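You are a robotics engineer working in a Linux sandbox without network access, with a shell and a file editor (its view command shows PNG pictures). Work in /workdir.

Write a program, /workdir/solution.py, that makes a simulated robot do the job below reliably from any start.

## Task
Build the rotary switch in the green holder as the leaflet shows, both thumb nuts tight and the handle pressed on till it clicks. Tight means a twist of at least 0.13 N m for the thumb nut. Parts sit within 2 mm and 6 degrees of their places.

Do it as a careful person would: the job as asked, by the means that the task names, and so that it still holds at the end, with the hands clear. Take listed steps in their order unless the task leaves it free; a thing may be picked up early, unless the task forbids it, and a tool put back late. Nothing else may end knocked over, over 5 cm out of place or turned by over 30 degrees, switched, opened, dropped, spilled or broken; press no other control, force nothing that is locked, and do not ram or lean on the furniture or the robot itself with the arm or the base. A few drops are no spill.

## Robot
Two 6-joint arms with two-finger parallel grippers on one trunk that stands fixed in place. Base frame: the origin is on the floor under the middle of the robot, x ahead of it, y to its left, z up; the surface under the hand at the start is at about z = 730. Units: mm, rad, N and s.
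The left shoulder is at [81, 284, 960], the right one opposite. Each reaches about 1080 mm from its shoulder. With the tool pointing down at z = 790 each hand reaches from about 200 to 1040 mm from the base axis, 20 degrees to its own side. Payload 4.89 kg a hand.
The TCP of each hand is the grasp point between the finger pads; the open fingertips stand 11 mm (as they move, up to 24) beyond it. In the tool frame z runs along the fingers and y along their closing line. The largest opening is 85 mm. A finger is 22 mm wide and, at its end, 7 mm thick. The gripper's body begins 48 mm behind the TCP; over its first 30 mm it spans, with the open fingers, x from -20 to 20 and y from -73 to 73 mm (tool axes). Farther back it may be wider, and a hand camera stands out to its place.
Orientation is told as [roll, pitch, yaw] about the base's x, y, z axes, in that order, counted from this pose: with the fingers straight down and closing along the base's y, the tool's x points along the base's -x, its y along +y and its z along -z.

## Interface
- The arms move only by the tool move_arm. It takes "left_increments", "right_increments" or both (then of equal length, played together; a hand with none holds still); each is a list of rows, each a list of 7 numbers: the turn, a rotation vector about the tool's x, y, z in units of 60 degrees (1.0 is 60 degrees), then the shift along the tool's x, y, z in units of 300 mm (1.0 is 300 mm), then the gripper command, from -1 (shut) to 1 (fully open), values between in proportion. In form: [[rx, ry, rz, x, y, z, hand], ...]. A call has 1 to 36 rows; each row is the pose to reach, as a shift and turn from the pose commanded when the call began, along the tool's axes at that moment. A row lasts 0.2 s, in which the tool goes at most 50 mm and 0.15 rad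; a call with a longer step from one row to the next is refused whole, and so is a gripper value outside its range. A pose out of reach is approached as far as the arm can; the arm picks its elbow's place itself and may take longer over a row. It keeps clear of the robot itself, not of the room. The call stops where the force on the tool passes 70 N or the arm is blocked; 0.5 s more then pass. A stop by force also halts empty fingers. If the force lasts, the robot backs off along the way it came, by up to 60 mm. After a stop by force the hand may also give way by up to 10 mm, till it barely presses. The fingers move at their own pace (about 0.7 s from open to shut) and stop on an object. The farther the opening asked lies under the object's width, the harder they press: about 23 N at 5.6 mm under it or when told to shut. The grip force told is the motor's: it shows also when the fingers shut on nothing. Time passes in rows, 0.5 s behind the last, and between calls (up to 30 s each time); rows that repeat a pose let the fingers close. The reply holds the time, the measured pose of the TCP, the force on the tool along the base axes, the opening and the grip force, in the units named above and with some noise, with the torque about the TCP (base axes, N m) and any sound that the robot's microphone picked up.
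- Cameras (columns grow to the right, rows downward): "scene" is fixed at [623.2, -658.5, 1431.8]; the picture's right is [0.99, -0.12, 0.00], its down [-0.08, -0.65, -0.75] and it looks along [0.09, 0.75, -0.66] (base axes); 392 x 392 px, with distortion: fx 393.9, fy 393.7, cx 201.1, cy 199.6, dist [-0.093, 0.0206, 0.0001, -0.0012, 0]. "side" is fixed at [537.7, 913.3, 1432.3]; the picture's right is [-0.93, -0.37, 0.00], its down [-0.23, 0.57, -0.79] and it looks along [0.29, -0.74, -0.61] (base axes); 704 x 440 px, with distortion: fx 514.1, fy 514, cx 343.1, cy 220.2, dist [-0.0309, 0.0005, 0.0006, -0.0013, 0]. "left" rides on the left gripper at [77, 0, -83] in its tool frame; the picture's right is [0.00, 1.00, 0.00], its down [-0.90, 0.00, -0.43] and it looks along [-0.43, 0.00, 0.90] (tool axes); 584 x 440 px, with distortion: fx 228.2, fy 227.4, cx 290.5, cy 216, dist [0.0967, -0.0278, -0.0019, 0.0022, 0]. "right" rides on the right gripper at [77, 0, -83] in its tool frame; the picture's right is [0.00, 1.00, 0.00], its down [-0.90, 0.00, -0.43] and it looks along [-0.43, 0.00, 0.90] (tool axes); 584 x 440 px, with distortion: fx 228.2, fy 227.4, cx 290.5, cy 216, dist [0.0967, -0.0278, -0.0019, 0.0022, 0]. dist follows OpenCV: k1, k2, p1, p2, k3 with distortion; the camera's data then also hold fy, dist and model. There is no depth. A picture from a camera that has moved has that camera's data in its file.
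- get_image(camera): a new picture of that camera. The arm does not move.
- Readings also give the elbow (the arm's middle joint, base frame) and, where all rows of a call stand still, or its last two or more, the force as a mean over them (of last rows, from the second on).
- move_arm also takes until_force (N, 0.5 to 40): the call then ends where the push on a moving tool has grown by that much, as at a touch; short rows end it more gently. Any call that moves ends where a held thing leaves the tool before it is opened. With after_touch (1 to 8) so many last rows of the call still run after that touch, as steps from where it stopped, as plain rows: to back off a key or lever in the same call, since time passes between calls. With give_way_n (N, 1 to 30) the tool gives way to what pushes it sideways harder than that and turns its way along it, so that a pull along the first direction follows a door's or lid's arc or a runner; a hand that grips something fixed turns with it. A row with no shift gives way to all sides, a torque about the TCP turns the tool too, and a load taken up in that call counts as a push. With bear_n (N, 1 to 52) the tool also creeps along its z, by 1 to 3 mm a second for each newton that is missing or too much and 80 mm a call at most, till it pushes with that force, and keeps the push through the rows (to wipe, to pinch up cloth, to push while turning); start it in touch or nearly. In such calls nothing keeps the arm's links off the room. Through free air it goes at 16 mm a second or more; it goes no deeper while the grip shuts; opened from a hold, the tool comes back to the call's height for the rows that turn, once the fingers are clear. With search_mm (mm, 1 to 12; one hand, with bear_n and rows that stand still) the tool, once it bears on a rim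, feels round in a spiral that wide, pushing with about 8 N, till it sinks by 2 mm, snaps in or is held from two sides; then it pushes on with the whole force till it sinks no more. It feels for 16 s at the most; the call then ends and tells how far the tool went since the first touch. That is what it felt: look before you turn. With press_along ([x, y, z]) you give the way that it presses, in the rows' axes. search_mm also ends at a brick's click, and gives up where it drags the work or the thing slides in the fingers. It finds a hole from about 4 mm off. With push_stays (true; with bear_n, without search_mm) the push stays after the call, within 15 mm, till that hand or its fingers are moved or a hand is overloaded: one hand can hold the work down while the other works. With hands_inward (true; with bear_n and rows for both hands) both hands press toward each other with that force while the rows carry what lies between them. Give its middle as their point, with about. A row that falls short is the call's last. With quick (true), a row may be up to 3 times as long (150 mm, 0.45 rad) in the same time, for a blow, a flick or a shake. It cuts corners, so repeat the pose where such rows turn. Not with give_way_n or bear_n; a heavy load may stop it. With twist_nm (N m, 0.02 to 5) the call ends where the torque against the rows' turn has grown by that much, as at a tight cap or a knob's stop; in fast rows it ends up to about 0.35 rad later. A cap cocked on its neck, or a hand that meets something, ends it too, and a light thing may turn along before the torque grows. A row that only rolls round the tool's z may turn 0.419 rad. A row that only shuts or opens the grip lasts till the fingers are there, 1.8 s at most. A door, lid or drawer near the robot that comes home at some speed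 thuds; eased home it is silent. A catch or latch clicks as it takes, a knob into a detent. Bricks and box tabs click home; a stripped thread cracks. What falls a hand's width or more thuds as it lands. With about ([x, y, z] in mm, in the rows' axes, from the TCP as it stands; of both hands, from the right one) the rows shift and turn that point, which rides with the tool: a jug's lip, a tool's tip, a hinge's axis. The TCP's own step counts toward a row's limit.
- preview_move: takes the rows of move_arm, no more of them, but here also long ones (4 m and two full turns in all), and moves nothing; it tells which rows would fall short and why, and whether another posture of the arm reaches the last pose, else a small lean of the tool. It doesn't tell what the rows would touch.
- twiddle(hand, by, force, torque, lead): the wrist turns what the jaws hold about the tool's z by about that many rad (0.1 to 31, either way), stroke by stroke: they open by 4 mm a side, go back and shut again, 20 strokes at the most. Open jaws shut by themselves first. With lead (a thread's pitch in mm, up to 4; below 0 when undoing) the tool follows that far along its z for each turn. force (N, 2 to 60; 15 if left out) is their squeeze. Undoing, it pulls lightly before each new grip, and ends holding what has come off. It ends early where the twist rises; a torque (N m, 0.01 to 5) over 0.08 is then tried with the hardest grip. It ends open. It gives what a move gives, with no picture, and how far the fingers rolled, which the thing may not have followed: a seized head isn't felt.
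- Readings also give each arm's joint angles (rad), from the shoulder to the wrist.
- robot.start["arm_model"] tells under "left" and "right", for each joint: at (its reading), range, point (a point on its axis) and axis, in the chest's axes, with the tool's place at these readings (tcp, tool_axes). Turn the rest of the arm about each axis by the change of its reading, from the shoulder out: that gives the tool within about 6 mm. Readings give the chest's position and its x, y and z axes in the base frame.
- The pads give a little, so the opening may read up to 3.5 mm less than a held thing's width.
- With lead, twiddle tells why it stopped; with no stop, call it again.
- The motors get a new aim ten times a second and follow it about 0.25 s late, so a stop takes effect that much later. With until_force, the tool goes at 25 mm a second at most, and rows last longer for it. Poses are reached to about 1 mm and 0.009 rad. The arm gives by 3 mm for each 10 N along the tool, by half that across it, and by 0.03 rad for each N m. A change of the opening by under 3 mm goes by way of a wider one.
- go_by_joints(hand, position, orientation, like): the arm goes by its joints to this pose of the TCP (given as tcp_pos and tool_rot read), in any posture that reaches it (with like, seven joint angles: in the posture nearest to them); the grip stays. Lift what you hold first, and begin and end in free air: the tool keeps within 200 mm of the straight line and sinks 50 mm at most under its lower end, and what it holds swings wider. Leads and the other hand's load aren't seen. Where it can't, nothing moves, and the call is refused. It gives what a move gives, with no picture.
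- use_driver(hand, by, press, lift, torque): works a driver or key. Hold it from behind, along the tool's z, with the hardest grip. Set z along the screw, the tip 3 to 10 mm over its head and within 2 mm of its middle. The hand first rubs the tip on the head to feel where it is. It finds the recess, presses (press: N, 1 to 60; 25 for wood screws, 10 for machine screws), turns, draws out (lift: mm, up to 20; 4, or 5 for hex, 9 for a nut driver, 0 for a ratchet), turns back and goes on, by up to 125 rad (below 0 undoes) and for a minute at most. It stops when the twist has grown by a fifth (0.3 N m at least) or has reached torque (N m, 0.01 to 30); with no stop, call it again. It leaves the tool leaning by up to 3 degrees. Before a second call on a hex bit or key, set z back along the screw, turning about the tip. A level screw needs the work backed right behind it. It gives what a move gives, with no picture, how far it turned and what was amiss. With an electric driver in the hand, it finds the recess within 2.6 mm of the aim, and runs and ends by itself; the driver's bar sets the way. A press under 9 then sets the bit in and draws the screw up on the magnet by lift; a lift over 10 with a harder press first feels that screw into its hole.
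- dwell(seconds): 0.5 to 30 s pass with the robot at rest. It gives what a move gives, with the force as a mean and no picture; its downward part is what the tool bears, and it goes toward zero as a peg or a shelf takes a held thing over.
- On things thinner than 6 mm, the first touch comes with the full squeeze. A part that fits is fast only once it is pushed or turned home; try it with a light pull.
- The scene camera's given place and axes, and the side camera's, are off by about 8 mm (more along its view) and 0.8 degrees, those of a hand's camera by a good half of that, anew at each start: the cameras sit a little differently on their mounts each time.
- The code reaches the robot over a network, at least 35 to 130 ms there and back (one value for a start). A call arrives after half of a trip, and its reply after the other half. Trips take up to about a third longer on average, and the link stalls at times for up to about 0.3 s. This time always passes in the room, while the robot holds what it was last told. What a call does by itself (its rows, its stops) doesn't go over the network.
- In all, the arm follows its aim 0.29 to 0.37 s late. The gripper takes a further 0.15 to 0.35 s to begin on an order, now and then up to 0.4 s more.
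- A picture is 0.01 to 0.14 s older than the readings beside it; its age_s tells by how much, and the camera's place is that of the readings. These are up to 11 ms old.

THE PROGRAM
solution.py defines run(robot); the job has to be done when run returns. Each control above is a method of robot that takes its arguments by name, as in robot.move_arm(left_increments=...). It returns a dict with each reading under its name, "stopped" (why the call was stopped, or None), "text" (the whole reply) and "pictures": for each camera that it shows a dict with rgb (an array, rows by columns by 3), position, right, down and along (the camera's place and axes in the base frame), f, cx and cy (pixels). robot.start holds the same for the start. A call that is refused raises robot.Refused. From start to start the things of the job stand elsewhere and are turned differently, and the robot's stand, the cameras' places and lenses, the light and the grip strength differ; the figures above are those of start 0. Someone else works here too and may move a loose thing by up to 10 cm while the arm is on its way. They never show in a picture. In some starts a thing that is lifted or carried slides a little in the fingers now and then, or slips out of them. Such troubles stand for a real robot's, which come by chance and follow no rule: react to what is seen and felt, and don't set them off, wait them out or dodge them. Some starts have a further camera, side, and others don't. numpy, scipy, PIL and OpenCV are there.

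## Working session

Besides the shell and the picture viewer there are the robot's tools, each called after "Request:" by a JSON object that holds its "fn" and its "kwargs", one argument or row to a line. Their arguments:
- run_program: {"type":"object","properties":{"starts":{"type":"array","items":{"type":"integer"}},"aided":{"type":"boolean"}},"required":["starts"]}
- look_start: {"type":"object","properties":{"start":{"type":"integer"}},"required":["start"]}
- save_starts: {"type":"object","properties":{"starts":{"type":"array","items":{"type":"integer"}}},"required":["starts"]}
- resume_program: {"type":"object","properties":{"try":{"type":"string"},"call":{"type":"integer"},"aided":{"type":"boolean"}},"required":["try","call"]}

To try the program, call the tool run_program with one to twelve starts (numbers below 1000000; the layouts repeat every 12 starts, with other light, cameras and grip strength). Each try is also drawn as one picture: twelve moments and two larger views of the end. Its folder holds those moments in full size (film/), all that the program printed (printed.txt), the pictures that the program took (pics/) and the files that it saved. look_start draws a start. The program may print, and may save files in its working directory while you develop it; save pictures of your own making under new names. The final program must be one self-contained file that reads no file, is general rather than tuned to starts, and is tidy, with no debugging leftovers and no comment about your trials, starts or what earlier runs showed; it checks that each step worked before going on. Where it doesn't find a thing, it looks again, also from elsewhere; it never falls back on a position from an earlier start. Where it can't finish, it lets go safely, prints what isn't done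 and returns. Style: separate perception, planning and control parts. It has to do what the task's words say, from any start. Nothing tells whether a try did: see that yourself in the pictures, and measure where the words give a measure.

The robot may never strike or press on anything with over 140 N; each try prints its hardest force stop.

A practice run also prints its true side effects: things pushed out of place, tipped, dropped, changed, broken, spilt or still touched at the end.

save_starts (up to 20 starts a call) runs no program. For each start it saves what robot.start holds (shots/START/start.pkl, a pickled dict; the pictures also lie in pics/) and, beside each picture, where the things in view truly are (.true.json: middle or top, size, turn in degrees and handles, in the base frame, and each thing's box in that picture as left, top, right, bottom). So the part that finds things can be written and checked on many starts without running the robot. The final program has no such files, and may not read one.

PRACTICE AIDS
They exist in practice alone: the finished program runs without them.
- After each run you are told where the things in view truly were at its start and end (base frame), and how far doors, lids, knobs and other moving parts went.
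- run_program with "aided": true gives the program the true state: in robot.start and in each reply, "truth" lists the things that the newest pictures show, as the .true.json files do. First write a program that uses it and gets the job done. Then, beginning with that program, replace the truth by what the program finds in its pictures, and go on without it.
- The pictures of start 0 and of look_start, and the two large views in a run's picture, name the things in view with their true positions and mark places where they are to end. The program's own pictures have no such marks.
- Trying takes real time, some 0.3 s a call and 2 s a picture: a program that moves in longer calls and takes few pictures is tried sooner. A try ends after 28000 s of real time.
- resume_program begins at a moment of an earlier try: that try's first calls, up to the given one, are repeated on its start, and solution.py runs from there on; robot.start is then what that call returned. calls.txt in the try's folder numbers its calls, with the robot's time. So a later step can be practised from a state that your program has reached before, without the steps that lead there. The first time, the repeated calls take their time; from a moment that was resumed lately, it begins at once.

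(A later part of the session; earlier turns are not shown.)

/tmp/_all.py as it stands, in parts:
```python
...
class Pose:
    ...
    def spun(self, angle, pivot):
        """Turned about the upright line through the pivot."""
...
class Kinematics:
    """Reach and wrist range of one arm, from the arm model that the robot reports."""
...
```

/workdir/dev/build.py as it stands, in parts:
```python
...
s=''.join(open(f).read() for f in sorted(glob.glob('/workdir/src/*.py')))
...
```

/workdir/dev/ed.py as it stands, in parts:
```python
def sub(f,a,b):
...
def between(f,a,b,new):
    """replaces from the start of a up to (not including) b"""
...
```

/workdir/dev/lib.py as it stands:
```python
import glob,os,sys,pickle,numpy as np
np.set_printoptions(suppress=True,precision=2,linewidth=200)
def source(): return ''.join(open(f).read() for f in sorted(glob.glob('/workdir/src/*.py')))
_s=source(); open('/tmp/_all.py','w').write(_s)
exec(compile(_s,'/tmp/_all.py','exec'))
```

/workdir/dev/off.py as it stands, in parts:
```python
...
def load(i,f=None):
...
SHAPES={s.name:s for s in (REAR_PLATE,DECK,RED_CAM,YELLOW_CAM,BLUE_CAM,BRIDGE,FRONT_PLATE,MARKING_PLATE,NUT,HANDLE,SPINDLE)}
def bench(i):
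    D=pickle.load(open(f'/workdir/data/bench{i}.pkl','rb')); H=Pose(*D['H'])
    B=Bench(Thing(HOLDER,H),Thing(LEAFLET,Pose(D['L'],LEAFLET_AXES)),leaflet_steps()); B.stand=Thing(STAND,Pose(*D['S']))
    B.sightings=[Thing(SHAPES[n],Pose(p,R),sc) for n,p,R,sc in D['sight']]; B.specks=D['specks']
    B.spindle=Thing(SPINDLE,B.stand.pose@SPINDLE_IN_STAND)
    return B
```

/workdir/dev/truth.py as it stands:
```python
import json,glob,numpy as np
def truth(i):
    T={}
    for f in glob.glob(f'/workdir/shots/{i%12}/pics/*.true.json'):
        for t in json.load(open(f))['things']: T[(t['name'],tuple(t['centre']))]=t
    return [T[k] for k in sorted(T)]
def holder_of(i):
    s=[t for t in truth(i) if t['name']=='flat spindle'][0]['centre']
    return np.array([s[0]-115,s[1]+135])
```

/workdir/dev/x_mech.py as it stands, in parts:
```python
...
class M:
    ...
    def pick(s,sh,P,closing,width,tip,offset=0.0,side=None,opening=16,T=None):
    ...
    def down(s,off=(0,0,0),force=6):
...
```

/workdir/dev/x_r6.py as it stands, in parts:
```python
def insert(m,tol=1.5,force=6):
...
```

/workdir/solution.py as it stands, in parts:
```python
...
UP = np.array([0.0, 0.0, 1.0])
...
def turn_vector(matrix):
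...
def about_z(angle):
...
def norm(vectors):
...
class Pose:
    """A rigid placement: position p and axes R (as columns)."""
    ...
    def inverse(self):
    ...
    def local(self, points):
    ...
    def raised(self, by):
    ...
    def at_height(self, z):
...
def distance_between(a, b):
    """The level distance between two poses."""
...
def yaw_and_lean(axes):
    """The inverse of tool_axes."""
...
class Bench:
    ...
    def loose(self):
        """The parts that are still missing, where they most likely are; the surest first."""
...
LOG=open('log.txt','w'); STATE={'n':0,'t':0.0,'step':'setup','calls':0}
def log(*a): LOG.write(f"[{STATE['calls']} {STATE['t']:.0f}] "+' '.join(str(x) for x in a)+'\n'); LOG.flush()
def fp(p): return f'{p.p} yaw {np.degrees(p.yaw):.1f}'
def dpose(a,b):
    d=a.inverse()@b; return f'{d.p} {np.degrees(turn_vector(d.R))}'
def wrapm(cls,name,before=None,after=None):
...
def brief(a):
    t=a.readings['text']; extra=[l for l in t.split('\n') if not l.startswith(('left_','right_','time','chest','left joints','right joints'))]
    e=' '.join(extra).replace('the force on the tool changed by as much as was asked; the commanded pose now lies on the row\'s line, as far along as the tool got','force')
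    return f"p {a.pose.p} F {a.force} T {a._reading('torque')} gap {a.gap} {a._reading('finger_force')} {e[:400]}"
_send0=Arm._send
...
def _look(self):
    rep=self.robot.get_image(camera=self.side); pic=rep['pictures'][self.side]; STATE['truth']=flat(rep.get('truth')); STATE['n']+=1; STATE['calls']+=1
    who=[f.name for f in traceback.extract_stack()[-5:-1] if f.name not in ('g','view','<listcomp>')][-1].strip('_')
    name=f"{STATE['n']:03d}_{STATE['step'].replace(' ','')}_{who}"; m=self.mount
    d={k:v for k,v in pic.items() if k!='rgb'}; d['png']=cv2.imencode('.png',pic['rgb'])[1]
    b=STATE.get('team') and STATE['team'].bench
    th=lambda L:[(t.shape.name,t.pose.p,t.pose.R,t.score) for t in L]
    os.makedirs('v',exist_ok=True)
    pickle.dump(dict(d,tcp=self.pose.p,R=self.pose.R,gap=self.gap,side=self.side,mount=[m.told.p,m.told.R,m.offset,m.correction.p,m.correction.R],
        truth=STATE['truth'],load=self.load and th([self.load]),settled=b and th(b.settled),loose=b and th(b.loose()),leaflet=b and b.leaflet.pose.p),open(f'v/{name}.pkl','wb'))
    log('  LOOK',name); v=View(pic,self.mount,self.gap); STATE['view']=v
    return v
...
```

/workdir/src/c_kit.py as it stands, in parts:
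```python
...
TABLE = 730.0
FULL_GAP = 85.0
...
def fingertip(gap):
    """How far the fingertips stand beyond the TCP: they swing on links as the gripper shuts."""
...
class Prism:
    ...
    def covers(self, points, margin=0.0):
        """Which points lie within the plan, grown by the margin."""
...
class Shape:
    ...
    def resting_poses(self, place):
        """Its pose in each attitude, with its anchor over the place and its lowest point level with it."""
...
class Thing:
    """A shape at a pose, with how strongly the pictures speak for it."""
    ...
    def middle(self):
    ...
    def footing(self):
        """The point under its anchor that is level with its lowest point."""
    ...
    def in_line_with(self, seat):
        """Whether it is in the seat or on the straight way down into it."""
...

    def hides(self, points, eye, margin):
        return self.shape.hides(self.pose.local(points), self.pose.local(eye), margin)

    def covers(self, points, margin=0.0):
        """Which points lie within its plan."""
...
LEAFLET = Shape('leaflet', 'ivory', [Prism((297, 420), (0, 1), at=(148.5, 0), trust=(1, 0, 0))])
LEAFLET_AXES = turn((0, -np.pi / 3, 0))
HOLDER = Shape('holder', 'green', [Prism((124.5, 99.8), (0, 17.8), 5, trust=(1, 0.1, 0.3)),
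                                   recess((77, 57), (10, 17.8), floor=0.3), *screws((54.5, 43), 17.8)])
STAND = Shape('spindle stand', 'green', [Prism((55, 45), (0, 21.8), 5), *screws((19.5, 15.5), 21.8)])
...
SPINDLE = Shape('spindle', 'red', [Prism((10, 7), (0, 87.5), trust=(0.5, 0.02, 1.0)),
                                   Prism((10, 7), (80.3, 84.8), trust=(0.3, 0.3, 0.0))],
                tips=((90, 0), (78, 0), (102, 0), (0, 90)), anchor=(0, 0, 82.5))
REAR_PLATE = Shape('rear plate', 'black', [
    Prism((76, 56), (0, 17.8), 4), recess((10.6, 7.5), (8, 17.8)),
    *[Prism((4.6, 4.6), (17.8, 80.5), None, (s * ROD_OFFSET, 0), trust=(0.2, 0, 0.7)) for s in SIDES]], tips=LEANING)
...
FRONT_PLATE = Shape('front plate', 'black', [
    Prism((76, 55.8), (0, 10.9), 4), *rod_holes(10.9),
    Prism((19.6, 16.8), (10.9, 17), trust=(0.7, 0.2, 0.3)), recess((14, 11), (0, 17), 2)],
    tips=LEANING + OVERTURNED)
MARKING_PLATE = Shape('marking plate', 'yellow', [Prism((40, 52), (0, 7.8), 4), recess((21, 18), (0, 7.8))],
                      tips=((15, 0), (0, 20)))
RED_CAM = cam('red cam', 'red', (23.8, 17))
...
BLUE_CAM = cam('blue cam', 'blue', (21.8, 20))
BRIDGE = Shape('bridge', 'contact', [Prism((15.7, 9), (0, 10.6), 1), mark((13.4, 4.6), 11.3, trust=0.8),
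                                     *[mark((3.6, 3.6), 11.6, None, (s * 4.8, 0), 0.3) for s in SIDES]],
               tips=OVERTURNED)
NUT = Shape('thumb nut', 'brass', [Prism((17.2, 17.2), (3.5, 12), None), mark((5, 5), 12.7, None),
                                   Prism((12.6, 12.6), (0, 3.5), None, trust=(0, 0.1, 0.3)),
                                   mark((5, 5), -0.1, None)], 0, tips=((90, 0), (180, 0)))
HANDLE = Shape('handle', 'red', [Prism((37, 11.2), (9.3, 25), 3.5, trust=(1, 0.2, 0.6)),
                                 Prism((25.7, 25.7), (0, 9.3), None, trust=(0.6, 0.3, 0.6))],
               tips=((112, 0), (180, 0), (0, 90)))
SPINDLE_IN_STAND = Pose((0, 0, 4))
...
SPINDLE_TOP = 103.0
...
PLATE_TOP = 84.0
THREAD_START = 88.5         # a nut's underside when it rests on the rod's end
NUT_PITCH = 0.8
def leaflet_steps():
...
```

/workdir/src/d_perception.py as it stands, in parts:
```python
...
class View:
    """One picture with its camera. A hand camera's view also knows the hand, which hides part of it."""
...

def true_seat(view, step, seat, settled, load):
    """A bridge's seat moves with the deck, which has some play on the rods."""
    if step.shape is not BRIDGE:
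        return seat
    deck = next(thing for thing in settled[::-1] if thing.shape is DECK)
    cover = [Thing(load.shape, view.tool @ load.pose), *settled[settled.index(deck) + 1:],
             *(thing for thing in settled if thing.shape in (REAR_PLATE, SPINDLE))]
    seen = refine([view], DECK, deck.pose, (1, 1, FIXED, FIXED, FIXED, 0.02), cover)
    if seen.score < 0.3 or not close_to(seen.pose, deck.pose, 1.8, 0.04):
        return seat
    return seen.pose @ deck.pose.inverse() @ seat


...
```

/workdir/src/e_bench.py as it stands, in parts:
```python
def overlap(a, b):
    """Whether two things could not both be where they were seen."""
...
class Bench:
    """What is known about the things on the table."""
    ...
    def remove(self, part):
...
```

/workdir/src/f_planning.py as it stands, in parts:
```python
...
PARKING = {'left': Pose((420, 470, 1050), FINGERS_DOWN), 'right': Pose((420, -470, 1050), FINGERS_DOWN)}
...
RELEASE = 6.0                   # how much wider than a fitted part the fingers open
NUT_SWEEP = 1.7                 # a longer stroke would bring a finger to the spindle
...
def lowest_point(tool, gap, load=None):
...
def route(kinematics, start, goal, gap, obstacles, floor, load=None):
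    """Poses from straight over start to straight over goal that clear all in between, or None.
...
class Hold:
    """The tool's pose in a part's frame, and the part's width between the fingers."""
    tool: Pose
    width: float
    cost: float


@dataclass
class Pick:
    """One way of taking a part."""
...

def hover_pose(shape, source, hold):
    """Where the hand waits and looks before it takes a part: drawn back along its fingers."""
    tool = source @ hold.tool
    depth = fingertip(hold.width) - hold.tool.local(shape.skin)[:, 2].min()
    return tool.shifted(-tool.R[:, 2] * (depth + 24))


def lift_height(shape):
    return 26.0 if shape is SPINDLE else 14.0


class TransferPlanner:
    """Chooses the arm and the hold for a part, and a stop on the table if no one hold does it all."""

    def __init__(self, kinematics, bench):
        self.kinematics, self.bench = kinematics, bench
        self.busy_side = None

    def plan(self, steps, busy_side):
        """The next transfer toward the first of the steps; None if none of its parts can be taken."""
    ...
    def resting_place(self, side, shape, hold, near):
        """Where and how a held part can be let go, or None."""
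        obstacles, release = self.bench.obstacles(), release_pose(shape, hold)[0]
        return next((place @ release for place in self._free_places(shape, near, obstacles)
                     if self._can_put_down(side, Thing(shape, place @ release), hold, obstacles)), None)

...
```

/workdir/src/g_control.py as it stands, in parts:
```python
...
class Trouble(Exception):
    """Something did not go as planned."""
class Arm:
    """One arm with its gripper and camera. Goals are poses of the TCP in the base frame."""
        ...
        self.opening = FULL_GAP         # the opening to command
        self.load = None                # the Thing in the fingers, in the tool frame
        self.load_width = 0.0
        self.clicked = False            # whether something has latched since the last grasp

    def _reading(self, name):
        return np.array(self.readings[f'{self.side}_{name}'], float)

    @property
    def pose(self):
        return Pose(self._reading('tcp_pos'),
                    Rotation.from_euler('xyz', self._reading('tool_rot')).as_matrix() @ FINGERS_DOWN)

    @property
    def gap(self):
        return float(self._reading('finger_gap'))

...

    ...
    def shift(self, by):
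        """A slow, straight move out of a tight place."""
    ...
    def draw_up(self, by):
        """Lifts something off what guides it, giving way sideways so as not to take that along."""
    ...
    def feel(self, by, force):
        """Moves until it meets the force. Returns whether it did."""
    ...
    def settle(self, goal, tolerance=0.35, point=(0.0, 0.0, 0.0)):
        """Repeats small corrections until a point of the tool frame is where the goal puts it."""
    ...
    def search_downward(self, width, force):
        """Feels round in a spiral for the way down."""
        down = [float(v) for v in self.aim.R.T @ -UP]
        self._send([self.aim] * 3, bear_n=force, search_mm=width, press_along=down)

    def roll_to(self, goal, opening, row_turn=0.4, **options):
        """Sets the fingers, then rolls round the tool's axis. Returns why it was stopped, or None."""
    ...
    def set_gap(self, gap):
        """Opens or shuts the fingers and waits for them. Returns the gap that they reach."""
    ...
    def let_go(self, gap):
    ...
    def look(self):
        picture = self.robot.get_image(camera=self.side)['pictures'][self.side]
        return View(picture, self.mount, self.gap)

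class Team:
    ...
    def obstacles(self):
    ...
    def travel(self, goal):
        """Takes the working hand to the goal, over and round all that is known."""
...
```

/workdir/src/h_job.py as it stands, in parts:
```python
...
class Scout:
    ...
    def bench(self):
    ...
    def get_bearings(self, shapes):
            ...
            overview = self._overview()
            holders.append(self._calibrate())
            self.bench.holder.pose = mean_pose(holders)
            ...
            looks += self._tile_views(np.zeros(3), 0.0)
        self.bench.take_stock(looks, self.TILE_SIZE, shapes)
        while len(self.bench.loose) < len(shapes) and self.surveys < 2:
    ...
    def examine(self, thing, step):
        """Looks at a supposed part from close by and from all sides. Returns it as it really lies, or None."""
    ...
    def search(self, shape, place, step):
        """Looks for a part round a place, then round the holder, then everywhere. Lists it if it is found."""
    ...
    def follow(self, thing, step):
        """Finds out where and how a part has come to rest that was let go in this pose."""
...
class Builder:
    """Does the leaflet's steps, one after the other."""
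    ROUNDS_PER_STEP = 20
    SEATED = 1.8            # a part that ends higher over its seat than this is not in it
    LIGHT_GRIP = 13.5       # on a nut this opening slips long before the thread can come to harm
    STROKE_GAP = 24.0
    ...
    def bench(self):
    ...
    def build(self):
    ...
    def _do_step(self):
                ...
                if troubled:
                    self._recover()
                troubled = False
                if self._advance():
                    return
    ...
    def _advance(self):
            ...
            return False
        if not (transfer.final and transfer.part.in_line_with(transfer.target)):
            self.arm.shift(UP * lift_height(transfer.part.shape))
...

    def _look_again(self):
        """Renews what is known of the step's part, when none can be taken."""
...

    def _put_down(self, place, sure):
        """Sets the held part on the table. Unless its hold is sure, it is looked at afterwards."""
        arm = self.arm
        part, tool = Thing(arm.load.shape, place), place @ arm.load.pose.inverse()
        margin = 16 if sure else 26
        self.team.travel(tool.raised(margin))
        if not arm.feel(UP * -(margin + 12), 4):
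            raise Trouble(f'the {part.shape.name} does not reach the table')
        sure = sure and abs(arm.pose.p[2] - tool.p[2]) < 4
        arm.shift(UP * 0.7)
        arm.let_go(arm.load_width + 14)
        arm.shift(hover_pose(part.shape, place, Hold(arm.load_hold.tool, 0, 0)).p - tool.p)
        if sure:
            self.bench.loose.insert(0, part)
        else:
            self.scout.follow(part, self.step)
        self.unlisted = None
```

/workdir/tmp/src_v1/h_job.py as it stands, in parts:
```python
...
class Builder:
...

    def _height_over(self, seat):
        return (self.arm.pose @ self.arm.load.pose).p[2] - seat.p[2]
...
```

```bash
cd /workdir/dev; python - <<'E'
from ed import *
sub('c_kit.py',"    @property\n    def waiting_height",'''    @property
    def end(self):
        """Its place in the finished switch: a nut runs on down from its seat."""
        return self.seat.at_height(PLATE_TOP) if self.shape is NUT else self.seat

    @property
    def waiting_height''')
sub('c_kit.py',"    def hides(self, points, eye, margin):\n        return self.shape.hides(",'''    def is_seen_in(self, seat):
        return self.score > 0.3 and self.in_line_with(seat) and self.pose.tilt < 0.1 and norm(self.pose.p - seat.p) < 2.6

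    def hides(self, points, eye, margin):
        return self.shape.hides(''')
between('f_planning.py',"def hover_pose(","def lift_height",'''def reach_in(shape, hold):
    """How far the fingers reach past the nearest point of a part that they hold."""
    return fingertip(hold.width) - hold.tool.local(shape.skin)[:, 2].min()


def hover_pose(shape, source, hold):
    """Where the hand waits and looks before it takes a part: drawn back along its fingers."""
    return source @ hold.tool @ Pose((0, 0, -reach_in(shape, hold) - 24))


''')
sub('f_planning.py',"    width: float\n    cost: float\n\n\n@dataclass\nclass Pick","    width: float\n    cost: float = 0.0\n\n\n@dataclass\nclass Pick")
sub('g_control.py',"    @property\n    def span",'''    @property
    def hold(self):
        return Hold(self.load.pose.inverse(), self.load_width)

    @property
    def span''')
between('h_job.py',"        if not (transfer.final and transfer.part.in_line_with","    def _look_again",'''        if not transfer.final:
            self.arm.shift(UP * lift_height(transfer.part.shape))
            self._put_down(transfer.target, transfer.part.is_upright)
            return False
        self._fit(transfer.target if transfer.part.in_line_with(transfer.target) else self._bring(transfer.target))
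        return True

''')
between('h_job.py',"    def _put_down(self, place, sure)",None,'''    def _put_down(self, place, sure):
        """Sets the held part on the table. Unless its hold is sure, it is looked at afterwards."""
        arm = self.arm
        part, hold, margin = Thing(arm.load.shape, place), arm.hold, 16 if sure else 26
        tool = place @ hold.tool
        self.team.travel(tool.raised(margin))
        if not arm.feel(UP * -(margin + 12), 4):
            raise Trouble(f'the {part.shape.name} does not reach the table')
        sure = sure and abs(arm.pose.p[2] - tool.p[2]) < 4
        arm.let_go(hold.width + 14)
        arm.shift(-arm.aim.R[:, 2] * (reach_in(part.shape, hold) + 16))
        if sure:
            self.bench.loose.insert(0, part)
        else:
            self.scout.follow(part, self.step)
        self.unlisted = None

    def _bring(self, seat):
        """Carries the held part to just over its way in. Returns the seat as it is seen from there."""
        arm, step = self.arm, self.step
        arm.shift(UP * lift_height(step.shape))
        self.team.travel(seat.at_height(TABLE + step.waiting_height) @ arm.hold.tool)
        if step.shape is BRIDGE:
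            seat = bridge_seat(arm.look(), seat, self.bench.settled, arm.load)
        self._line_up(seat)
        return seat

    def _line_up(self, seat):
        arm = self.arm
        over_entry = seat.at_height(TABLE + self.step.entry + 2) @ arm.hold.tool
        arm.settle(over_entry.at_height(arm.pose.p[2]), 1.2)
        if arm.feel(UP * (over_entry.p[2] - arm.pose.p[2]), 6):
            if arm.pose.p[2] > over_entry.p[2] + 4:
                raise Trouble(f'the {self.step.name} met something over its place')
            over_entry = over_entry.at_height(arm.pose.p[2] + 1.5)
        arm.settle(over_entry, point=arm.load.pose.p)

    def _fit(self, seat):
        arm, step = self.arm, self.step
        if not self._sink(seat, 3):
            self._draw_out(step.entry + 5)
            self._line_up(seat)
            if not self._sink(seat, 4.5):
                raise Trouble(f'the {step.name} does not go into its seat')
        if step.shape is NUT:
            self._screw_down(seat)
        elif step.shape is HANDLE:
            self._press_home(seat)
        arm.let_go(arm.load_width + RELEASE)
        self._rise_over_switch()
        self._check_fitted(Thing(step.shape, seat.at_height(TABLE + step.end.p[2])))

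    def _height_over(self, seat):
        return (self.arm.pose @ self.arm.load.pose).p[2] - seat.p[2]

    def _sink(self, seat, width):
        """Lowers the held part, feeling for the way wherever it stands on a rim. Returns whether it is down."""
        arm, shape = self.arm, self.step.shape
        for _ in range(3):
            arm.feel(UP * -(max(self._height_over(seat), 0) + 3), 6)
            height = self._height_over(seat)
            if height < self.SEATED or shape is HANDLE and (arm.clicked or height < 5.5):
                return True
            arm.search_downward(width, 8)
            if self._height_over(seat) > height - 1.5:
                break
        return self._height_over(seat) < (8 if shape is SPINDLE else self.FAIRLY_SEATED)

    def _draw_out(self, height):
        """Lifts the held part until its underside is this high over the table."""
        rise = TABLE + height - (self.arm.pose @ self.arm.load.pose).p[2]
        if rise > 0:
            self.arm.draw_up(rise)

    def _rise_over_switch(self):
        self.arm.shift(UP * max(TABLE + SPINDLE_TOP + 22 - lowest_point(self.arm.aim, self.arm.opening), 10))

    def _screw_down(self, seat):
        """Turns the held nut down in strokes, lightly at first, until it resists with more than is asked."""
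        arm = self.arm
        run = THREAD_START + min(self._height_over(seat), 0) - PLATE_TOP
        start, width = arm.aim.raised(-0.5), arm.load_width
        arm.load = None
        if distance_between(start, seat) > 1.5:
            start = Pose((*seat.p[:2], start.p[2]), start.R)
            arm.set_gap(self.STROKE_GAP)
            arm.settle(start)
            arm.set_gap(0)
        end, stops = start @ Pose(R=about_z(NUT_SWEEP)), 0
        light_strokes = int(run / NUT_PITCH * 2 * np.pi / NUT_SWEEP)
        for stroke in range(light_strokes + 16):
            if 0 < stroke < light_strokes:
                arm.roll_to(end, self.LIGHT_GRIP)
            else:
                arm.set_gap(0)
                stops = stops + 1 if arm.roll_to(end, 0, 0.08 if stops else 0.2, twist_nm=self.NUT_TWIST) else 0
            if arm.gap < width - 2.5:
                raise Trouble('the nut is no longer between the fingers')
            if stops == 2:
                return
            arm.roll_to(start, self.STROKE_GAP)
        raise Trouble('the nut does not come tight')

    def _press_home(self, seat):
        """Presses the handle on until it has clicked or, if it was on already, stays at its depth."""
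        arm = self.arm
        home = seat @ arm.hold.tool
        arm.load = None
        for force in (8, 16, 24):
            arm.feel(UP * (min(home.p[2] - arm.pose.p[2], 0) - force / 2), force)
            if arm.clicked:
                return
        if arm.pose.p[2] > home.p[2] + self.SEATED:
            raise Trouble('the handle does not click')

    def _check_fitted(self, part):
        self.arm.set_gap(FULL_GAP)
        if not seated_pose([self.arm.look()], part, self.bench.settled).is_seen_in(part.pose):
            seen = self.scout.examine(part, self.step)
            if not (seen and seen.is_seen_in(part.pose)):
                raise Trouble(f'the {self.step.name} is not in its seat')
        self.bench.fitted.append(part)
        self.unlisted = None

    def _recover(self):
        """Gets the working hand free and empty, and the record right again."""
        arm = self.arm
        place, at_switch = arm.pose.p, distance_between(arm.pose, self.bench.holder.pose) < 55
        if arm.load:
            self._draw_out(self.step.waiting_height if at_switch else 14)
            spot = self.planner.resting_place(arm.side, arm.load.shape, arm.hold, arm.pose)
            if not spot:
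                raise Trouble(f'there is no room for the {arm.load.shape.name}')
            return self._put_down(spot, False)
        arm.let_go(max(arm.gap + RELEASE, arm.opening))
        if at_switch:
            self._rise_over_switch()
        else:
            arm.shift(-arm.aim.R[:, 2] * 30)
        if self.unlisted:
            self.scout.search(self.unlisted, place, self.step)
            self.unlisted = None

    def _let_go_here(self):
        """The last resort: sets what the hand holds on whatever is under it."""
        if self.arm.load:
            self.arm.feel(UP * (TABLE - self.arm.pose.p[2]), 4)
            self.arm.let_go(self.arm.load_width + RELEASE)
            self._rise_over_switch()

    def finish(self):
        """Leaves both hands empty and clear of the work."""
        self.unlisted = None
        for action in [self._recover, self._let_go_here] * bool(self.planner and self.to_do) + [self.team.park]:
            try:
                action()
            except Trouble as trouble:
                print(f'While finishing: {trouble}')


def run(robot):
    builder = Builder(robot)
    try:
        builder.build()
    except Trouble as trouble:
        print(f'Giving up: {trouble}. Not done: {", ".join(step.name for step in builder.to_do)}.')
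    builder.finish()
''')
sub('h_job.py',"    SEATED = 1.8            # a part that ends higher over its seat than this is not in it\n","    SEATED = 1.8            # a part that stops this little over its seat is in it\n    FAIRLY_SEATED = 3.2     # up to here it may have slid in the fingers: any rim would hold it higher\n")
between('d_perception.py',"def true_seat(","    deck = next",'''def bridge_seat(view, seat, settled, load):
    """A bridge's seat moves with the deck, which has some play on the rods."""
''')
E
cat > x_log.py <<'E'
import pickle,os,sys,time,traceback
np.set_printoptions(suppress=True,precision=2,linewidth=250)
LOG=open('log.txt','w'); STATE={'n':0,'t':0.0,'step':'setup','calls':0}
START=int(os.getcwd().split('start')[-1])
def log(*a): LOG.write(f"[{STATE['calls']} {STATE['t']:.0f}] "+' '.join(str(x) for x in a)+'\n'); LOG.flush()
def fp(p): return f'{p.p.round(1)} yaw {np.degrees(p.yaw):.0f} tilt {np.degrees(p.tilt):.0f}'
def ft(t): return t and f'{t.shape.name} {t.middle.round(1)} yaw {np.degrees(t.pose.yaw):.0f} tilt {np.degrees(t.pose.tilt):.0f} sc {t.score:.2f}'
def dpose(a,b):
    d=a.inverse()@b; return f'{d.p} {np.degrees(turn_vector(d.R))}'
def wrapm(cls,name,before=None,after=None):
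    f=getattr(cls,name)
    def g(self,*a,**k):
        if before: before(self,*a,**k)
        r=f(self,*a,**k)
        if after: after(self,r,*a,**k)
        return r
    setattr(cls,name,g)
def brief(a):
    t=a.readings['text']; extra=[l for l in t.split('\n') if not l.startswith(('left_','right_','time','chest','left joints','right joints'))]
    e=' '.join(extra).replace('the force on the tool changed by as much as was asked; the commanded pose now lies on the row\'s line, as far along as the tool got','force')
    return f"p {a.pose.p} F {a.force} T {a._reading('torque')} gap {a.gap} {a._reading('finger_force')} {e[:400]}"
_send0=Arm._send
def _send(self,poses,**o):
    try: return _send0(self,poses,**o)
    finally:
        STATE['t']=self.readings['time']; STATE['calls']+=1
        who=[f.name for f in traceback.extract_stack()[-8:-1] if f.name not in ('g','move','go','_send')]
        log('    ',self.side[0],'/'.join(who[-2:]),len(poses),{k:v for k,v in o.items() if k!='press_along'} or '',brief(self))
Arm._send=_send
def flat(t):
    if isinstance(t,dict): return [t] if 'name' in t else [x for v in t.values() for x in flat(v)]
    return [x for v in t for x in flat(v)] if isinstance(t,(list,tuple)) else []
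def _look(self):
    rep=self.robot.get_image(camera=self.side); pic=rep['pictures'][self.side]; STATE['truth']=flat(rep.get('truth')); STATE['n']+=1; STATE['calls']+=1
    who=[f.name for f in traceback.extract_stack()[-5:-1] if f.name not in ('g','view','<listcomp>')][-1].strip('_')
    name=f"{STATE['n']:03d}_{STATE['step'].replace(' ','')}_{who}"; m=self.mount
    d={k:v for k,v in pic.items() if k!='rgb'}; d['png']=cv2.imencode('.png',pic['rgb'])[1]
    b=STATE.get('team') and STATE['team'].bench
    th=lambda L:[(t.shape.name,t.pose.p,t.pose.R,t.score) for t in L]
    os.makedirs('v',exist_ok=True)
    pickle.dump(dict(d,tcp=self.pose.p,R=self.pose.R,gap=self.gap,side=self.side,mount=[m.told.p,m.told.R,m.offset,m.correction.p,m.correction.R],
        truth=STATE['truth'],load=self.load and th([self.load]),settled=b and th(b.settled),loose=b and th(b.loose),leaflet=b and b.leaflet.pose.p),open(f'v/{name}.pkl','wb'))
    log('     LOOK',name); v=View(pic,self.mount,self.gap); STATE['view']=v
    return v
Arm.look=_look
wrapm(Team,'__init__',after=lambda s,r,*a:STATE.update(team=s))
def _b(s): STATE['step']=s.step.name; log('STEP',s.step.name,'cpu',round(time.process_time()))
wrapm(Builder,'_advance',_b)
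def _t(s,part,pick):
    tool=pick.source@pick.hold.tool
    log(' TAKE',ft(part),pick.side,f'w {pick.hold.width:.1f} open {pick.opening:.0f} lean',yaw_and_lean(tool.R)[1],f'cost {pick.cost:.1f} cpu',round(time.process_time()))
wrapm(Builder,'_take',_t)
wrapm(Builder,'_put_down',lambda s,place,sure:log(' PUT',fp(place),sure))
wrapm(Builder,'_recover',lambda s:log(' RECOVER'))
wrapm(Builder,'_height_over',after=lambda s,r,seat:log('     over',(s.arm.pose@s.arm.load.pose).p-seat.p))
wrapm(Scout,'look_at',after=lambda s,r,part:log('  SEEN',r and (r.shape.name,dpose(part.pose,r.pose),round(r.score,2))))
wrapm(Scout,'examine',after=lambda s,r,t,step:log('  EXAMINE',ft(t),'->',ft(r),'cpu',round(time.process_time())))
wrapm(Scout,'search',lambda s,shape,place,step:log(' SEARCH',shape.name,place))
wrapm(Scout,'_calibrate',after=lambda s,r:log(' CAL',fp(r),s.team.arm.mount.correction.p,np.degrees(turn_vector(s.team.arm.mount.correction.R))))
_ti=Trouble.__init__
def _tr(s,m): _ti(s,m); log(' TROUBLE',m)
Trouble.__init__=_tr
def _n(s,r,*a):
    log(' STOCK leaflet',s.leaflet.pose.p-s.holder.pose.p,round(s.leaflet.score,2),'stand',s.stand and fp(s.stand.pose),len(s.loose))
    for t in s.loose: log('      ',ft(t))
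wrapm(Bench,'take_stock',after=_n)
_ff=find_fallen
def find_fallen(*a):
    r=_ff(*a); log('  FALLEN',len(r),[ft(t) for t in r[:3]],'cpu',round(time.process_time())); return r
_sp=seated_pose
def seated_pose(views,thing,settled):
    r=_sp(views,thing,settled); log('  PLACED',thing.shape.name,dpose(thing.pose,r.pose),round(r.score,2)); return r
E
cat > x_slip.py <<'E'
RNG=np.random.default_rng(START)
WHAT={1:[REAR_PLATE,RED_CAM,'bridge 2',FRONT_PLATE,HANDLE],2:[SPINDLE,'bridge 1','deck 2','thumb nut 1',MARKING_PLATE],3:['deck 1','bridge 3',BLUE_CAM,'bridge 6','thumb nut 2']}.get(START//1000,[])
_send1=Arm._send
def _send(self,poses,**o):
    b=STATE.get('builder'); who=[f.name for f in traceback.extract_stack()]
    key=b and b.to_do and next((w for w in WHAT if w is b.step.shape or w==b.step.name),None)
    if key and self.load and self.load.shape is b.step.shape and ('_bring' in who and 'travel' in who or '_sink' in who):
        last=norm((poses[-1]@self.load.pose).p[:2]-b.bench.seat(b.step).p[:2])<5
        if '_sink' in who or RNG.random()<(.85 if last else .5):
            WHAT.remove(key)
            if '_sink' not in who:
                far=np.array([norm((p@self.load.pose).p[:2]-b.bench.seat(b.step).p[:2]) for p in poses]); w=np.where(far<3,.25,np.where(far<90,2.,.5))
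                k=RNG.choice(len(poses),p=w/w.sum()); _send1(self,poses[:k+1])
            log(' SLIP',ft(Thing(self.load.shape,self.pose@self.load.pose)),'from seat',(self.pose@self.load.pose).p-b.bench.seat(b.step).p)
            load,self.load,self.opening=self.load,None,min(self.load_width+7,85); _send1(self,[self.aim]); _send1(self,[self.aim]*2)
            raise Trouble(f'dev slip of {load.shape.name}')
    return _send1(self,poses,**o)
Arm._send=_send
wrapm(Builder,'__init__',after=lambda s,r,*a:STATE.update(builder=s))
E
python build.py x_log x_slip; python -m pyflakes ../solution.py 2>/dev/null | head; cat t_plan.py
```

```text
2232 lines
from off import *
def kins(i):
    S=pickle.load(open(f'/workdir/shots/{i}/start.pkl','rb'))
    return {s:Kinematics(S['arm_model'][s],np.array(S['chest position'])) for s in ('left','right')}
def pitch(h): return round(float(norm(yaw_and_lean(h.R)[1])),2)
if __name__=='__main__':
  for i in map(int,sys.argv[1:]):
    B=bench(i); K=kins(i); P=TransferPlanner(K,B); side='left'; out=[]; t0=time.time(); at=dict(PARKING)
    steps=leaflet_steps()
    for n,st in enumerate(steps):
        txt=''
        for _ in range(5):
            r=P.rescue(steps[n:],side) or P.plan(st,side)
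            if r is None: txt+='NONE!!'; part=[p for p in B.loose() if p.shape is st.shape][0]; B.forget(part); B.mark_fitted(Thing(st.shape,B.seat(st))); break
            t=r; part=t.part; k=t.pick; txt+='' if part.shape is st.shape else '['+part.shape.name+']'
            if k.side!=side:
                if route(K[side],at[side],PARKING[side],85,B.obstacles(),TABLE+37) is None: txt+='noPARK!!'
                at[side]=PARKING[side]
            side=k.side
            txt+=side[0].upper()+(f'p{pitch(k.hold)}' if pitch(k.hold) else '')+('' if k.opening-k.grip.width>20 else f'o{k.opening-k.grip.width:.0f}')+('*' if t.final and k.grip is not FITTING_GRIPS[st.shape][0] else '')+('' if t.final else '>')
            hv=hover_pose(part.shape,k.source,k.grip,k.hold)
            if route(K[side],at[side],hv,k.opening,B.obstacles(),TABLE+37) is None: txt+='noROUTE1!!'
            B.forget(part); load_=Thing(part.shape,k.hold.inverse())
            goal=(t.target.at_height(TABLE+(st.waiting_height if t.final else 14)))@k.hold
            r=route(K[side],(k.source@k.hold).raised(lift_height(part.shape)),goal,k.grip.width,B.obstacles(),TABLE+30,load_)
            if r is None: txt+='noROUTE2!!'
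            at[side]=goal
            if t.final: B.mark_fitted(Thing(st.shape,B.seat(st))); break
            B.confirm(Thing(part.shape,t.target))
        out.append(st.name.split()[0][:4]+':'+txt)
    print(i,'%.0fs'%(time.time()-t0),' '.join(out))
```

```bash
cd /workdir/dev; python - <<'E'
s=open('off.py').read(); i=s.index('def bench(i)')
s=s[:i]+'''def bench(i):
    D=pickle.load(open(f'/workdir/data/bench{i}.pkl','rb')); H=Pose(*D['H'])
    B=Bench(Thing(HOLDER,H),Thing(LEAFLET,Pose(D['L'],LEAFLET_AXES))); B.stand=Thing(STAND,Pose(*D['S'])); B.specks=D['specks']
    B.loose=[Thing(SPINDLE,B.stand.pose@SPINDLE_IN_STAND)]; shapes=[s.shape for s in leaflet_steps()]
    for t in [Thing(SHAPES[n],Pose(p,R),sc) for n,p,R,sc in D['sight']]:
        if sum(p.shape is t.shape for p in B.loose)<shapes.count(t.shape) and not any(overlap(t,o) for o in B.settled+B.loose): B.loose.append(t)
    return B
def kins(i):
    S=pickle.load(open(f'/workdir/shots/{i}/start.pkl','rb'))
    return {s:Kinematics(S['arm_model'][s],np.array(S['chest position'])) for s in ('left','right')}
'''
open('off.py','w').write(s)
E
cat > t_plan.py <<'E'
from off import *
def pitch(R): return round(float(norm(yaw_and_lean(R)[1])),1)
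def play(B,K,P,steps,at,side,rounds=6):
    st=steps[0]; txt=''
    for _ in range(rounds):
        t=P.plan(steps,side)
        if t is None:
            txt+='NONE!!'; B.remove([p for p in B.loose if p.shape is st.shape][0]); break
        part=t.part; k=t.pick; txt+='' if part.shape is st.shape else '['+part.shape.name+']'
        if k.side!=side:
            if route(K[side],at[side],PARKING[side],85,B.obstacles(),TABLE+37) is None: txt+='noPARK!!'
            at[side]=PARKING[side]
        side=k.side; tool=k.source@k.hold.tool
        txt+=side[0].upper()+(f'p{pitch(tool.R)}' if pitch(tool.R) else '')+('' if k.opening-k.hold.width>20 else f'o{k.opening-k.hold.width:.0f}')+('' if t.final else '>')
        hv=hover_pose(part.shape,k.source,k.hold)
        if route(K[side],at[side],hv,k.opening,B.obstacles(),TABLE+37) is None: txt+='noROUTE1!!'
        B.remove(part); load_=Thing(part.shape,k.hold.tool.inverse())
        goal=(t.target.at_height(TABLE+st.waiting_height) if t.final else t.target.raised(16))@k.hold.tool
        if route(K[side],tool.raised(lift_height(part.shape)),goal,k.hold.width,B.obstacles(),TABLE+30,load_) is None: txt+='noROUTE2!!'
        at[side]=goal
        if t.final: break
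        th=Thing(part.shape,t.target)
        if not th.is_upright:
            txt+=f'(t{np.degrees(th.pose.tilt):.0f} d{th.footing[2]-TABLE:.0f})'
            opts=[a for a in part.shape.attitudes if abs(a[2]).max()>.999 or part.shape is HANDLE]
            a=max(opts,key=lambda a:abs(a[2])@abs(th.pose.R[2])+(a[2,2]*th.pose.R[2,2]))
            p=part.shape.resting_poses(np.array([*th.footing[:2],TABLE]))[[id(x) for x in part.shape.attitudes].index(id(a))]
            th=Thing(part.shape,p.spun(yaw_and_lean(goal.R)[0]+.4,th.footing))
        B.loose.insert(0,th)
    else: txt+='LOOP!!'
    B.fitted.append(Thing(st.shape,B.holder.pose@st.end))
    return txt,side
if __name__=='__main__':
  fall=sys.argv[1]=='fall'
  for i in map(int,sys.argv[2:]):
    B=bench(i); K=kins(i); P=TransferPlanner(K,B); side='left'; out=[]; t0=time.time(); at=dict(PARKING); rng=np.random.default_rng(i)
    steps=leaflet_steps()
    for n,st in enumerate(steps):
        tag=''
        if fall:
            part=[p for p in B.loose if p.shape is st.shape][0]; B.remove(part); A=st.shape.attitudes
            for _ in range(999):
                j=rng.integers(len(A)); place=B.holder.pose.p+(rng.uniform(-130,100),rng.uniform(-130,130),0)
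                if abs(A[j][2]).max()<.999 and st.shape is not HANDLE or st.shape is SPINDLE and j==0: continue
                th=Thing(st.shape,st.shape.resting_poses(place)[j].spun(rng.uniform(0,6.3),place))
                if not any(o.covers(th.skin*(1,1,0)+(0,0,TABLE),.5).any() or th.covers(o.skin,.5).any() for o in B.settled+B.loose): break
            B.loose.insert(0,th); tag=f'<{np.degrees(th.pose.tilt):.0f}>'
        t1=time.time(); txt,side=play(B,K,P,steps[n:],at,side)
        out.append(st.name.split()[0][:4]+tag+':'+txt+(f'~{time.time()-t1:.0f}s' if time.time()-t1>8 else ''))
    print(i,'%.0fs'%(time.time()-t0),' '.join(out),flush=True)
E
(timeout 500 python t_plan.py no 0 1 2 3 4 5 6 7 8 9 10 11 > /tmp/b1.txt 2>&1 &  sleep 1; timeout 500 python t_plan.py fall 0 1 2 3 4 5 > /tmp/b2.txt 2>&1; wait); cat /tmp/b1.txt /tmp/b2.txt | cut -c1-700
```

```text
0 8s rear:Lp0.2o8 spin:Rp0.4 deck:L red:Lp0.2 brid:L brid:L deck:L yell:L brid:L brid:Rp0.2 deck:L blue:L brid:L brid:Rp0.3>L fron:Lp0.2o9>L thum:L thum:L mark:L hand:Rp0.2
1 10s rear:L spin:Rp0.1 deck:L red:R brid:L brid:R deck:L yell:L brid:Rp0.1 brid:R deck:L blue:R>R brid:L brid:R fron:L thum:R thum:L mark:R hand:R
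2 12s rear:L spin:L deck:L red:Lo5 brid:L brid:L deck:L yell:R brid:R brid:R deck:L blue:L brid:Rp0.1 brid:R fron:L thum:L thum:R mark:R>R hand:R
3 12s rear:L spin:Lp0.2 deck:L red:L brid:Lo8 brid:L deck:L yell:Rp0.2 brid:L brid:Lo14 deck:L blue:Rp0.2 brid:L brid:L fron:L thum:Lo14 thum:R>L mark:Lo8>L hand:L
4 7s rear:L spin:R deck:L red:Rp0.1 brid:R brid:Ro14 deck:L yell:Rp0.5>R brid:R brid:R deck:Rp0.2 blue:Lp0.1 brid:R brid:L fron:L thum:R thum:R mark:L hand:R
5 7s rear:L spin:R deck:L red:R brid:R brid:R deck:L yell:L brid:R brid:R deck:R blue:L brid:R brid:R fron:L thum:L thum:R mark:R hand:R
6 9s rear:L spin:L deck:L red:L brid:Lp0.2o8 brid:L deck:L yell:L brid:L brid:L deck:L blue:L brid:R brid:Rp0.2>R fron:R thum:R thum:R mark:L hand:L
7 9s rear:L spin:Rp0.1 deck:L red:L brid:L brid:R deck:L yell:R brid:R brid:R deck:Lp0.6>L blue:L brid:Lo14 brid:L fron:L thum:R thum:R mark:L hand:R
8 13s rear:L spin:Rp0.2 deck:Lp0.1 red:L brid:Rp0.1 brid:Rp0.2 deck:L yell:R brid:Lp0.1 brid:R deck:L blue:R brid:Lp0.1 brid:R fron:Lp0.8o9>L thum:R thum:R mark:R hand:R
9 7s rear:L spin:Rp0.2 deck:L red:L brid:Lo14 brid:L deck:L yell:L brid:Lp0.1 brid:L deck:L blue:L brid:L brid:R fron:L thum:R thum:R>L mark:L hand:L
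10 10s rear:[handle]Lp0.5o5>R spin:Rp0.2 deck:Lp0.2 red:R brid:R brid:R deck:Lp0.2 yell:Rp0.2 brid:Rp0.1 brid:R deck:R blue:R brid:R brid:Rp0.3>R fron:Lp0.3o9>R thum:R thum:R mark:Rp0.1 hand:R
11 8s rear:L spin:Rp0.1 deck:L red:R brid:R brid:Rp0.1 deck:R yell:R brid:R brid:R deck:L blue:L brid:R brid:R fron:Lp0.1 thum:L thum:L mark:L hand:L
0 65s rear<0>:L spin<90>:L>(t90 d0)Lp0.8 deck<90>:Lp0.6o9>(t10 d0)L red<90>:Lp0.6>(t10 d2)L brid<90>:Rp0.6>(t79 d0)Lp0.8>L brid<90>:Lp0.8o8>(t0 d3)L deck<90>:Lp0.8>(t2 d0)L yell<90>:Lp0.8>(t0 d3)L brid<90>:Lp0.8>L brid<90>:Lp0.4o14>(t21 d0)L deck<180>:Lp0.8>(t88 d0)Lp0.8>(t2 d0)L blue<0>:L brid<90>:Lp0.8>(t0 d3)L brid<180>:Lp0.8>(t88 d4)Lp0.8>(t0 d3)L fron<90>:Rp0.8>L thum<90>:Lp0.2>(t56 d1)L thum<90>:Lp0.2>(t33 d0)L mark<0>:L>L hand<0>:L
1 64s rear<0>:L spin<90>:Lp0.8 deck<90>:Lp0.8>L red<90>:Lp0.8>(t0 d3)L brid<180>:Lp0.8>(t88 d1)Lp0.6>(t10 d-0)L brid<180>:Lp0.8>(t88 d1)Lp0.6>(t10 d-0)L deck<90>:Lp0.6>(t10 d-0)L~9s yell<0>:L brid<90>:L>(t44 d6)L brid<90>:Rp0.8>(t0 d3)R deck<0>:R blue<90>:Lp0.8>(t0 d3)L brid<90>:Lp0.8>L brid<180>:Rp0.8>(t88 d1)Rp0.8>R fron<90>:Lp0.4o9>(t21 d-0)L thum<0>:L thum<90>:Lp0.8>(t0 d2)L mark<0>:Rp0.2>L hand<0>:L
2 91s rear<0>:Lp0.1 spin<90>:[marking plate]Lo8>L>(t90 d-0)Lp0.8 deck<180>:Lp0.8o14>(t88 d-0)Rp0.8>(t2 d-0)R red<90>:Rp0.8>(t0 d3)R brid<180>:Rp0.8>(t88 d1)Rp0.8>R brid<90>:Lp0.4o5>(t21 d10)L deck<90>:Lp0.4o9>(t21 d-0)L~13s yell<90>:Lp0.4>(t21 d1)L brid<0>:R brid<180>:Lp0.6o5>(t100 d-0)Lp0.6>(t10 d-0)L~8s deck<0>:Lo9>L blue<0>:L>L brid<180>:Lp0.8>(t88 d1)Lp0.6>(t10 d-0)L brid<90>:Lp0.6>(t10 d2)L fron<90>:Rp0.8>R thum<180>:Rp0.4>(t111 d1)Rp0.4>(t21 d2)R thum<180>:Rp0.8>(t88 d6)Rp0.2>(t33 d0)R mark<0>:R hand<90>:Rp0.8>R
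3 66s rear<0>:L spin<90>:Lp0.8 deck<0>:L red<90>:Lp0.8>(t0 d3)L brid<90>:Lp0.4>(t21 d0)L brid<90>:Lp0.8>(t0 d6)L deck<90>:Lp0.8>L yell<90>:Lp0.6>(t10 d7)L brid<90>:Lp0.6o5>(t10 d2)L brid<90>:L>(t90 d0)Lp0.8>(t0 d3)L~11s deck<90>:Lp0.8>(t2 d0)L blue<0>:Lp0.1 brid<0>:L brid<180>:Lp0.8>(t88 d1)Lp0.6>(t10 d0)L fron<90>:Lp0.4o9>(t21 d0)L~11s thum<180>:Rp0.8o14>(t88 d6)Rp0.8>(t0 d2)L thum<0>:L mark<0>:Lp0.2o8 hand<112>:Lp0.2>(t55 d0)L
4 67s rear<0>:Lo14 spin<90>:L>(t90 d-0)Rp0.8 deck<180>:Rp0.8>(t88 d-0)Rp0.8>(t2 d-0)R red<90>:Rp0.4o14>(t21 d1)R brid<180>:Rp0.4>(t111 d-0)Rp0.8>R brid<0>:Lp0.1o5 deck<180>:Lp0.8>(t88 d-0)Lp0.8>(t2 d-0)L~8s yell<0>:L brid<90>:Rp0.2>(t33 d-0)R~9s brid<90>:Rp0.4>(t21 d1)R deck<0>:Rp0.1 blue<0>:R brid<0>:L brid<90>:Lp0.2>(t56 d-0)L~8s fron<90>:Lp0.8>L thum<180>:Lp0.2>(t123 d-0)Lp0.8>(t88 d6)Lp0.6>(t10 d2)L thum<0>:L mark<0>:L hand<112>:Lp0.8>(t20 d-0)L
5 56s rear<0>:Lo19>L spin<90>:L>(t90 d0)Lp0.8 deck<0>:Lp0.2o8 red<90>:L>(t90 d0)Lp0.2>(t33 d0)L~8s brid<90>:L>(t90 d0)Lp0.6>(t10 d0)L~10s brid<90>:Lp0.8>L deck<90>:Lp0.6o9>(t10 d0)L yell<90>:Rp0.2>(t33 d1)R brid<90>:Lp0.2o14>(t33 d0)L brid<90>:Rp0.4>(t21 d0)R deck<90>:Rp0.6>(t10 d0)R~8s blue<0>:R brid<0>:R brid<90>:Rp0.4>(t21 d0)R fron<90>:Lp0.8o9>L thum<0>:L thum<0>:L mark<0>:L hand<0>:Lp0.2
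```

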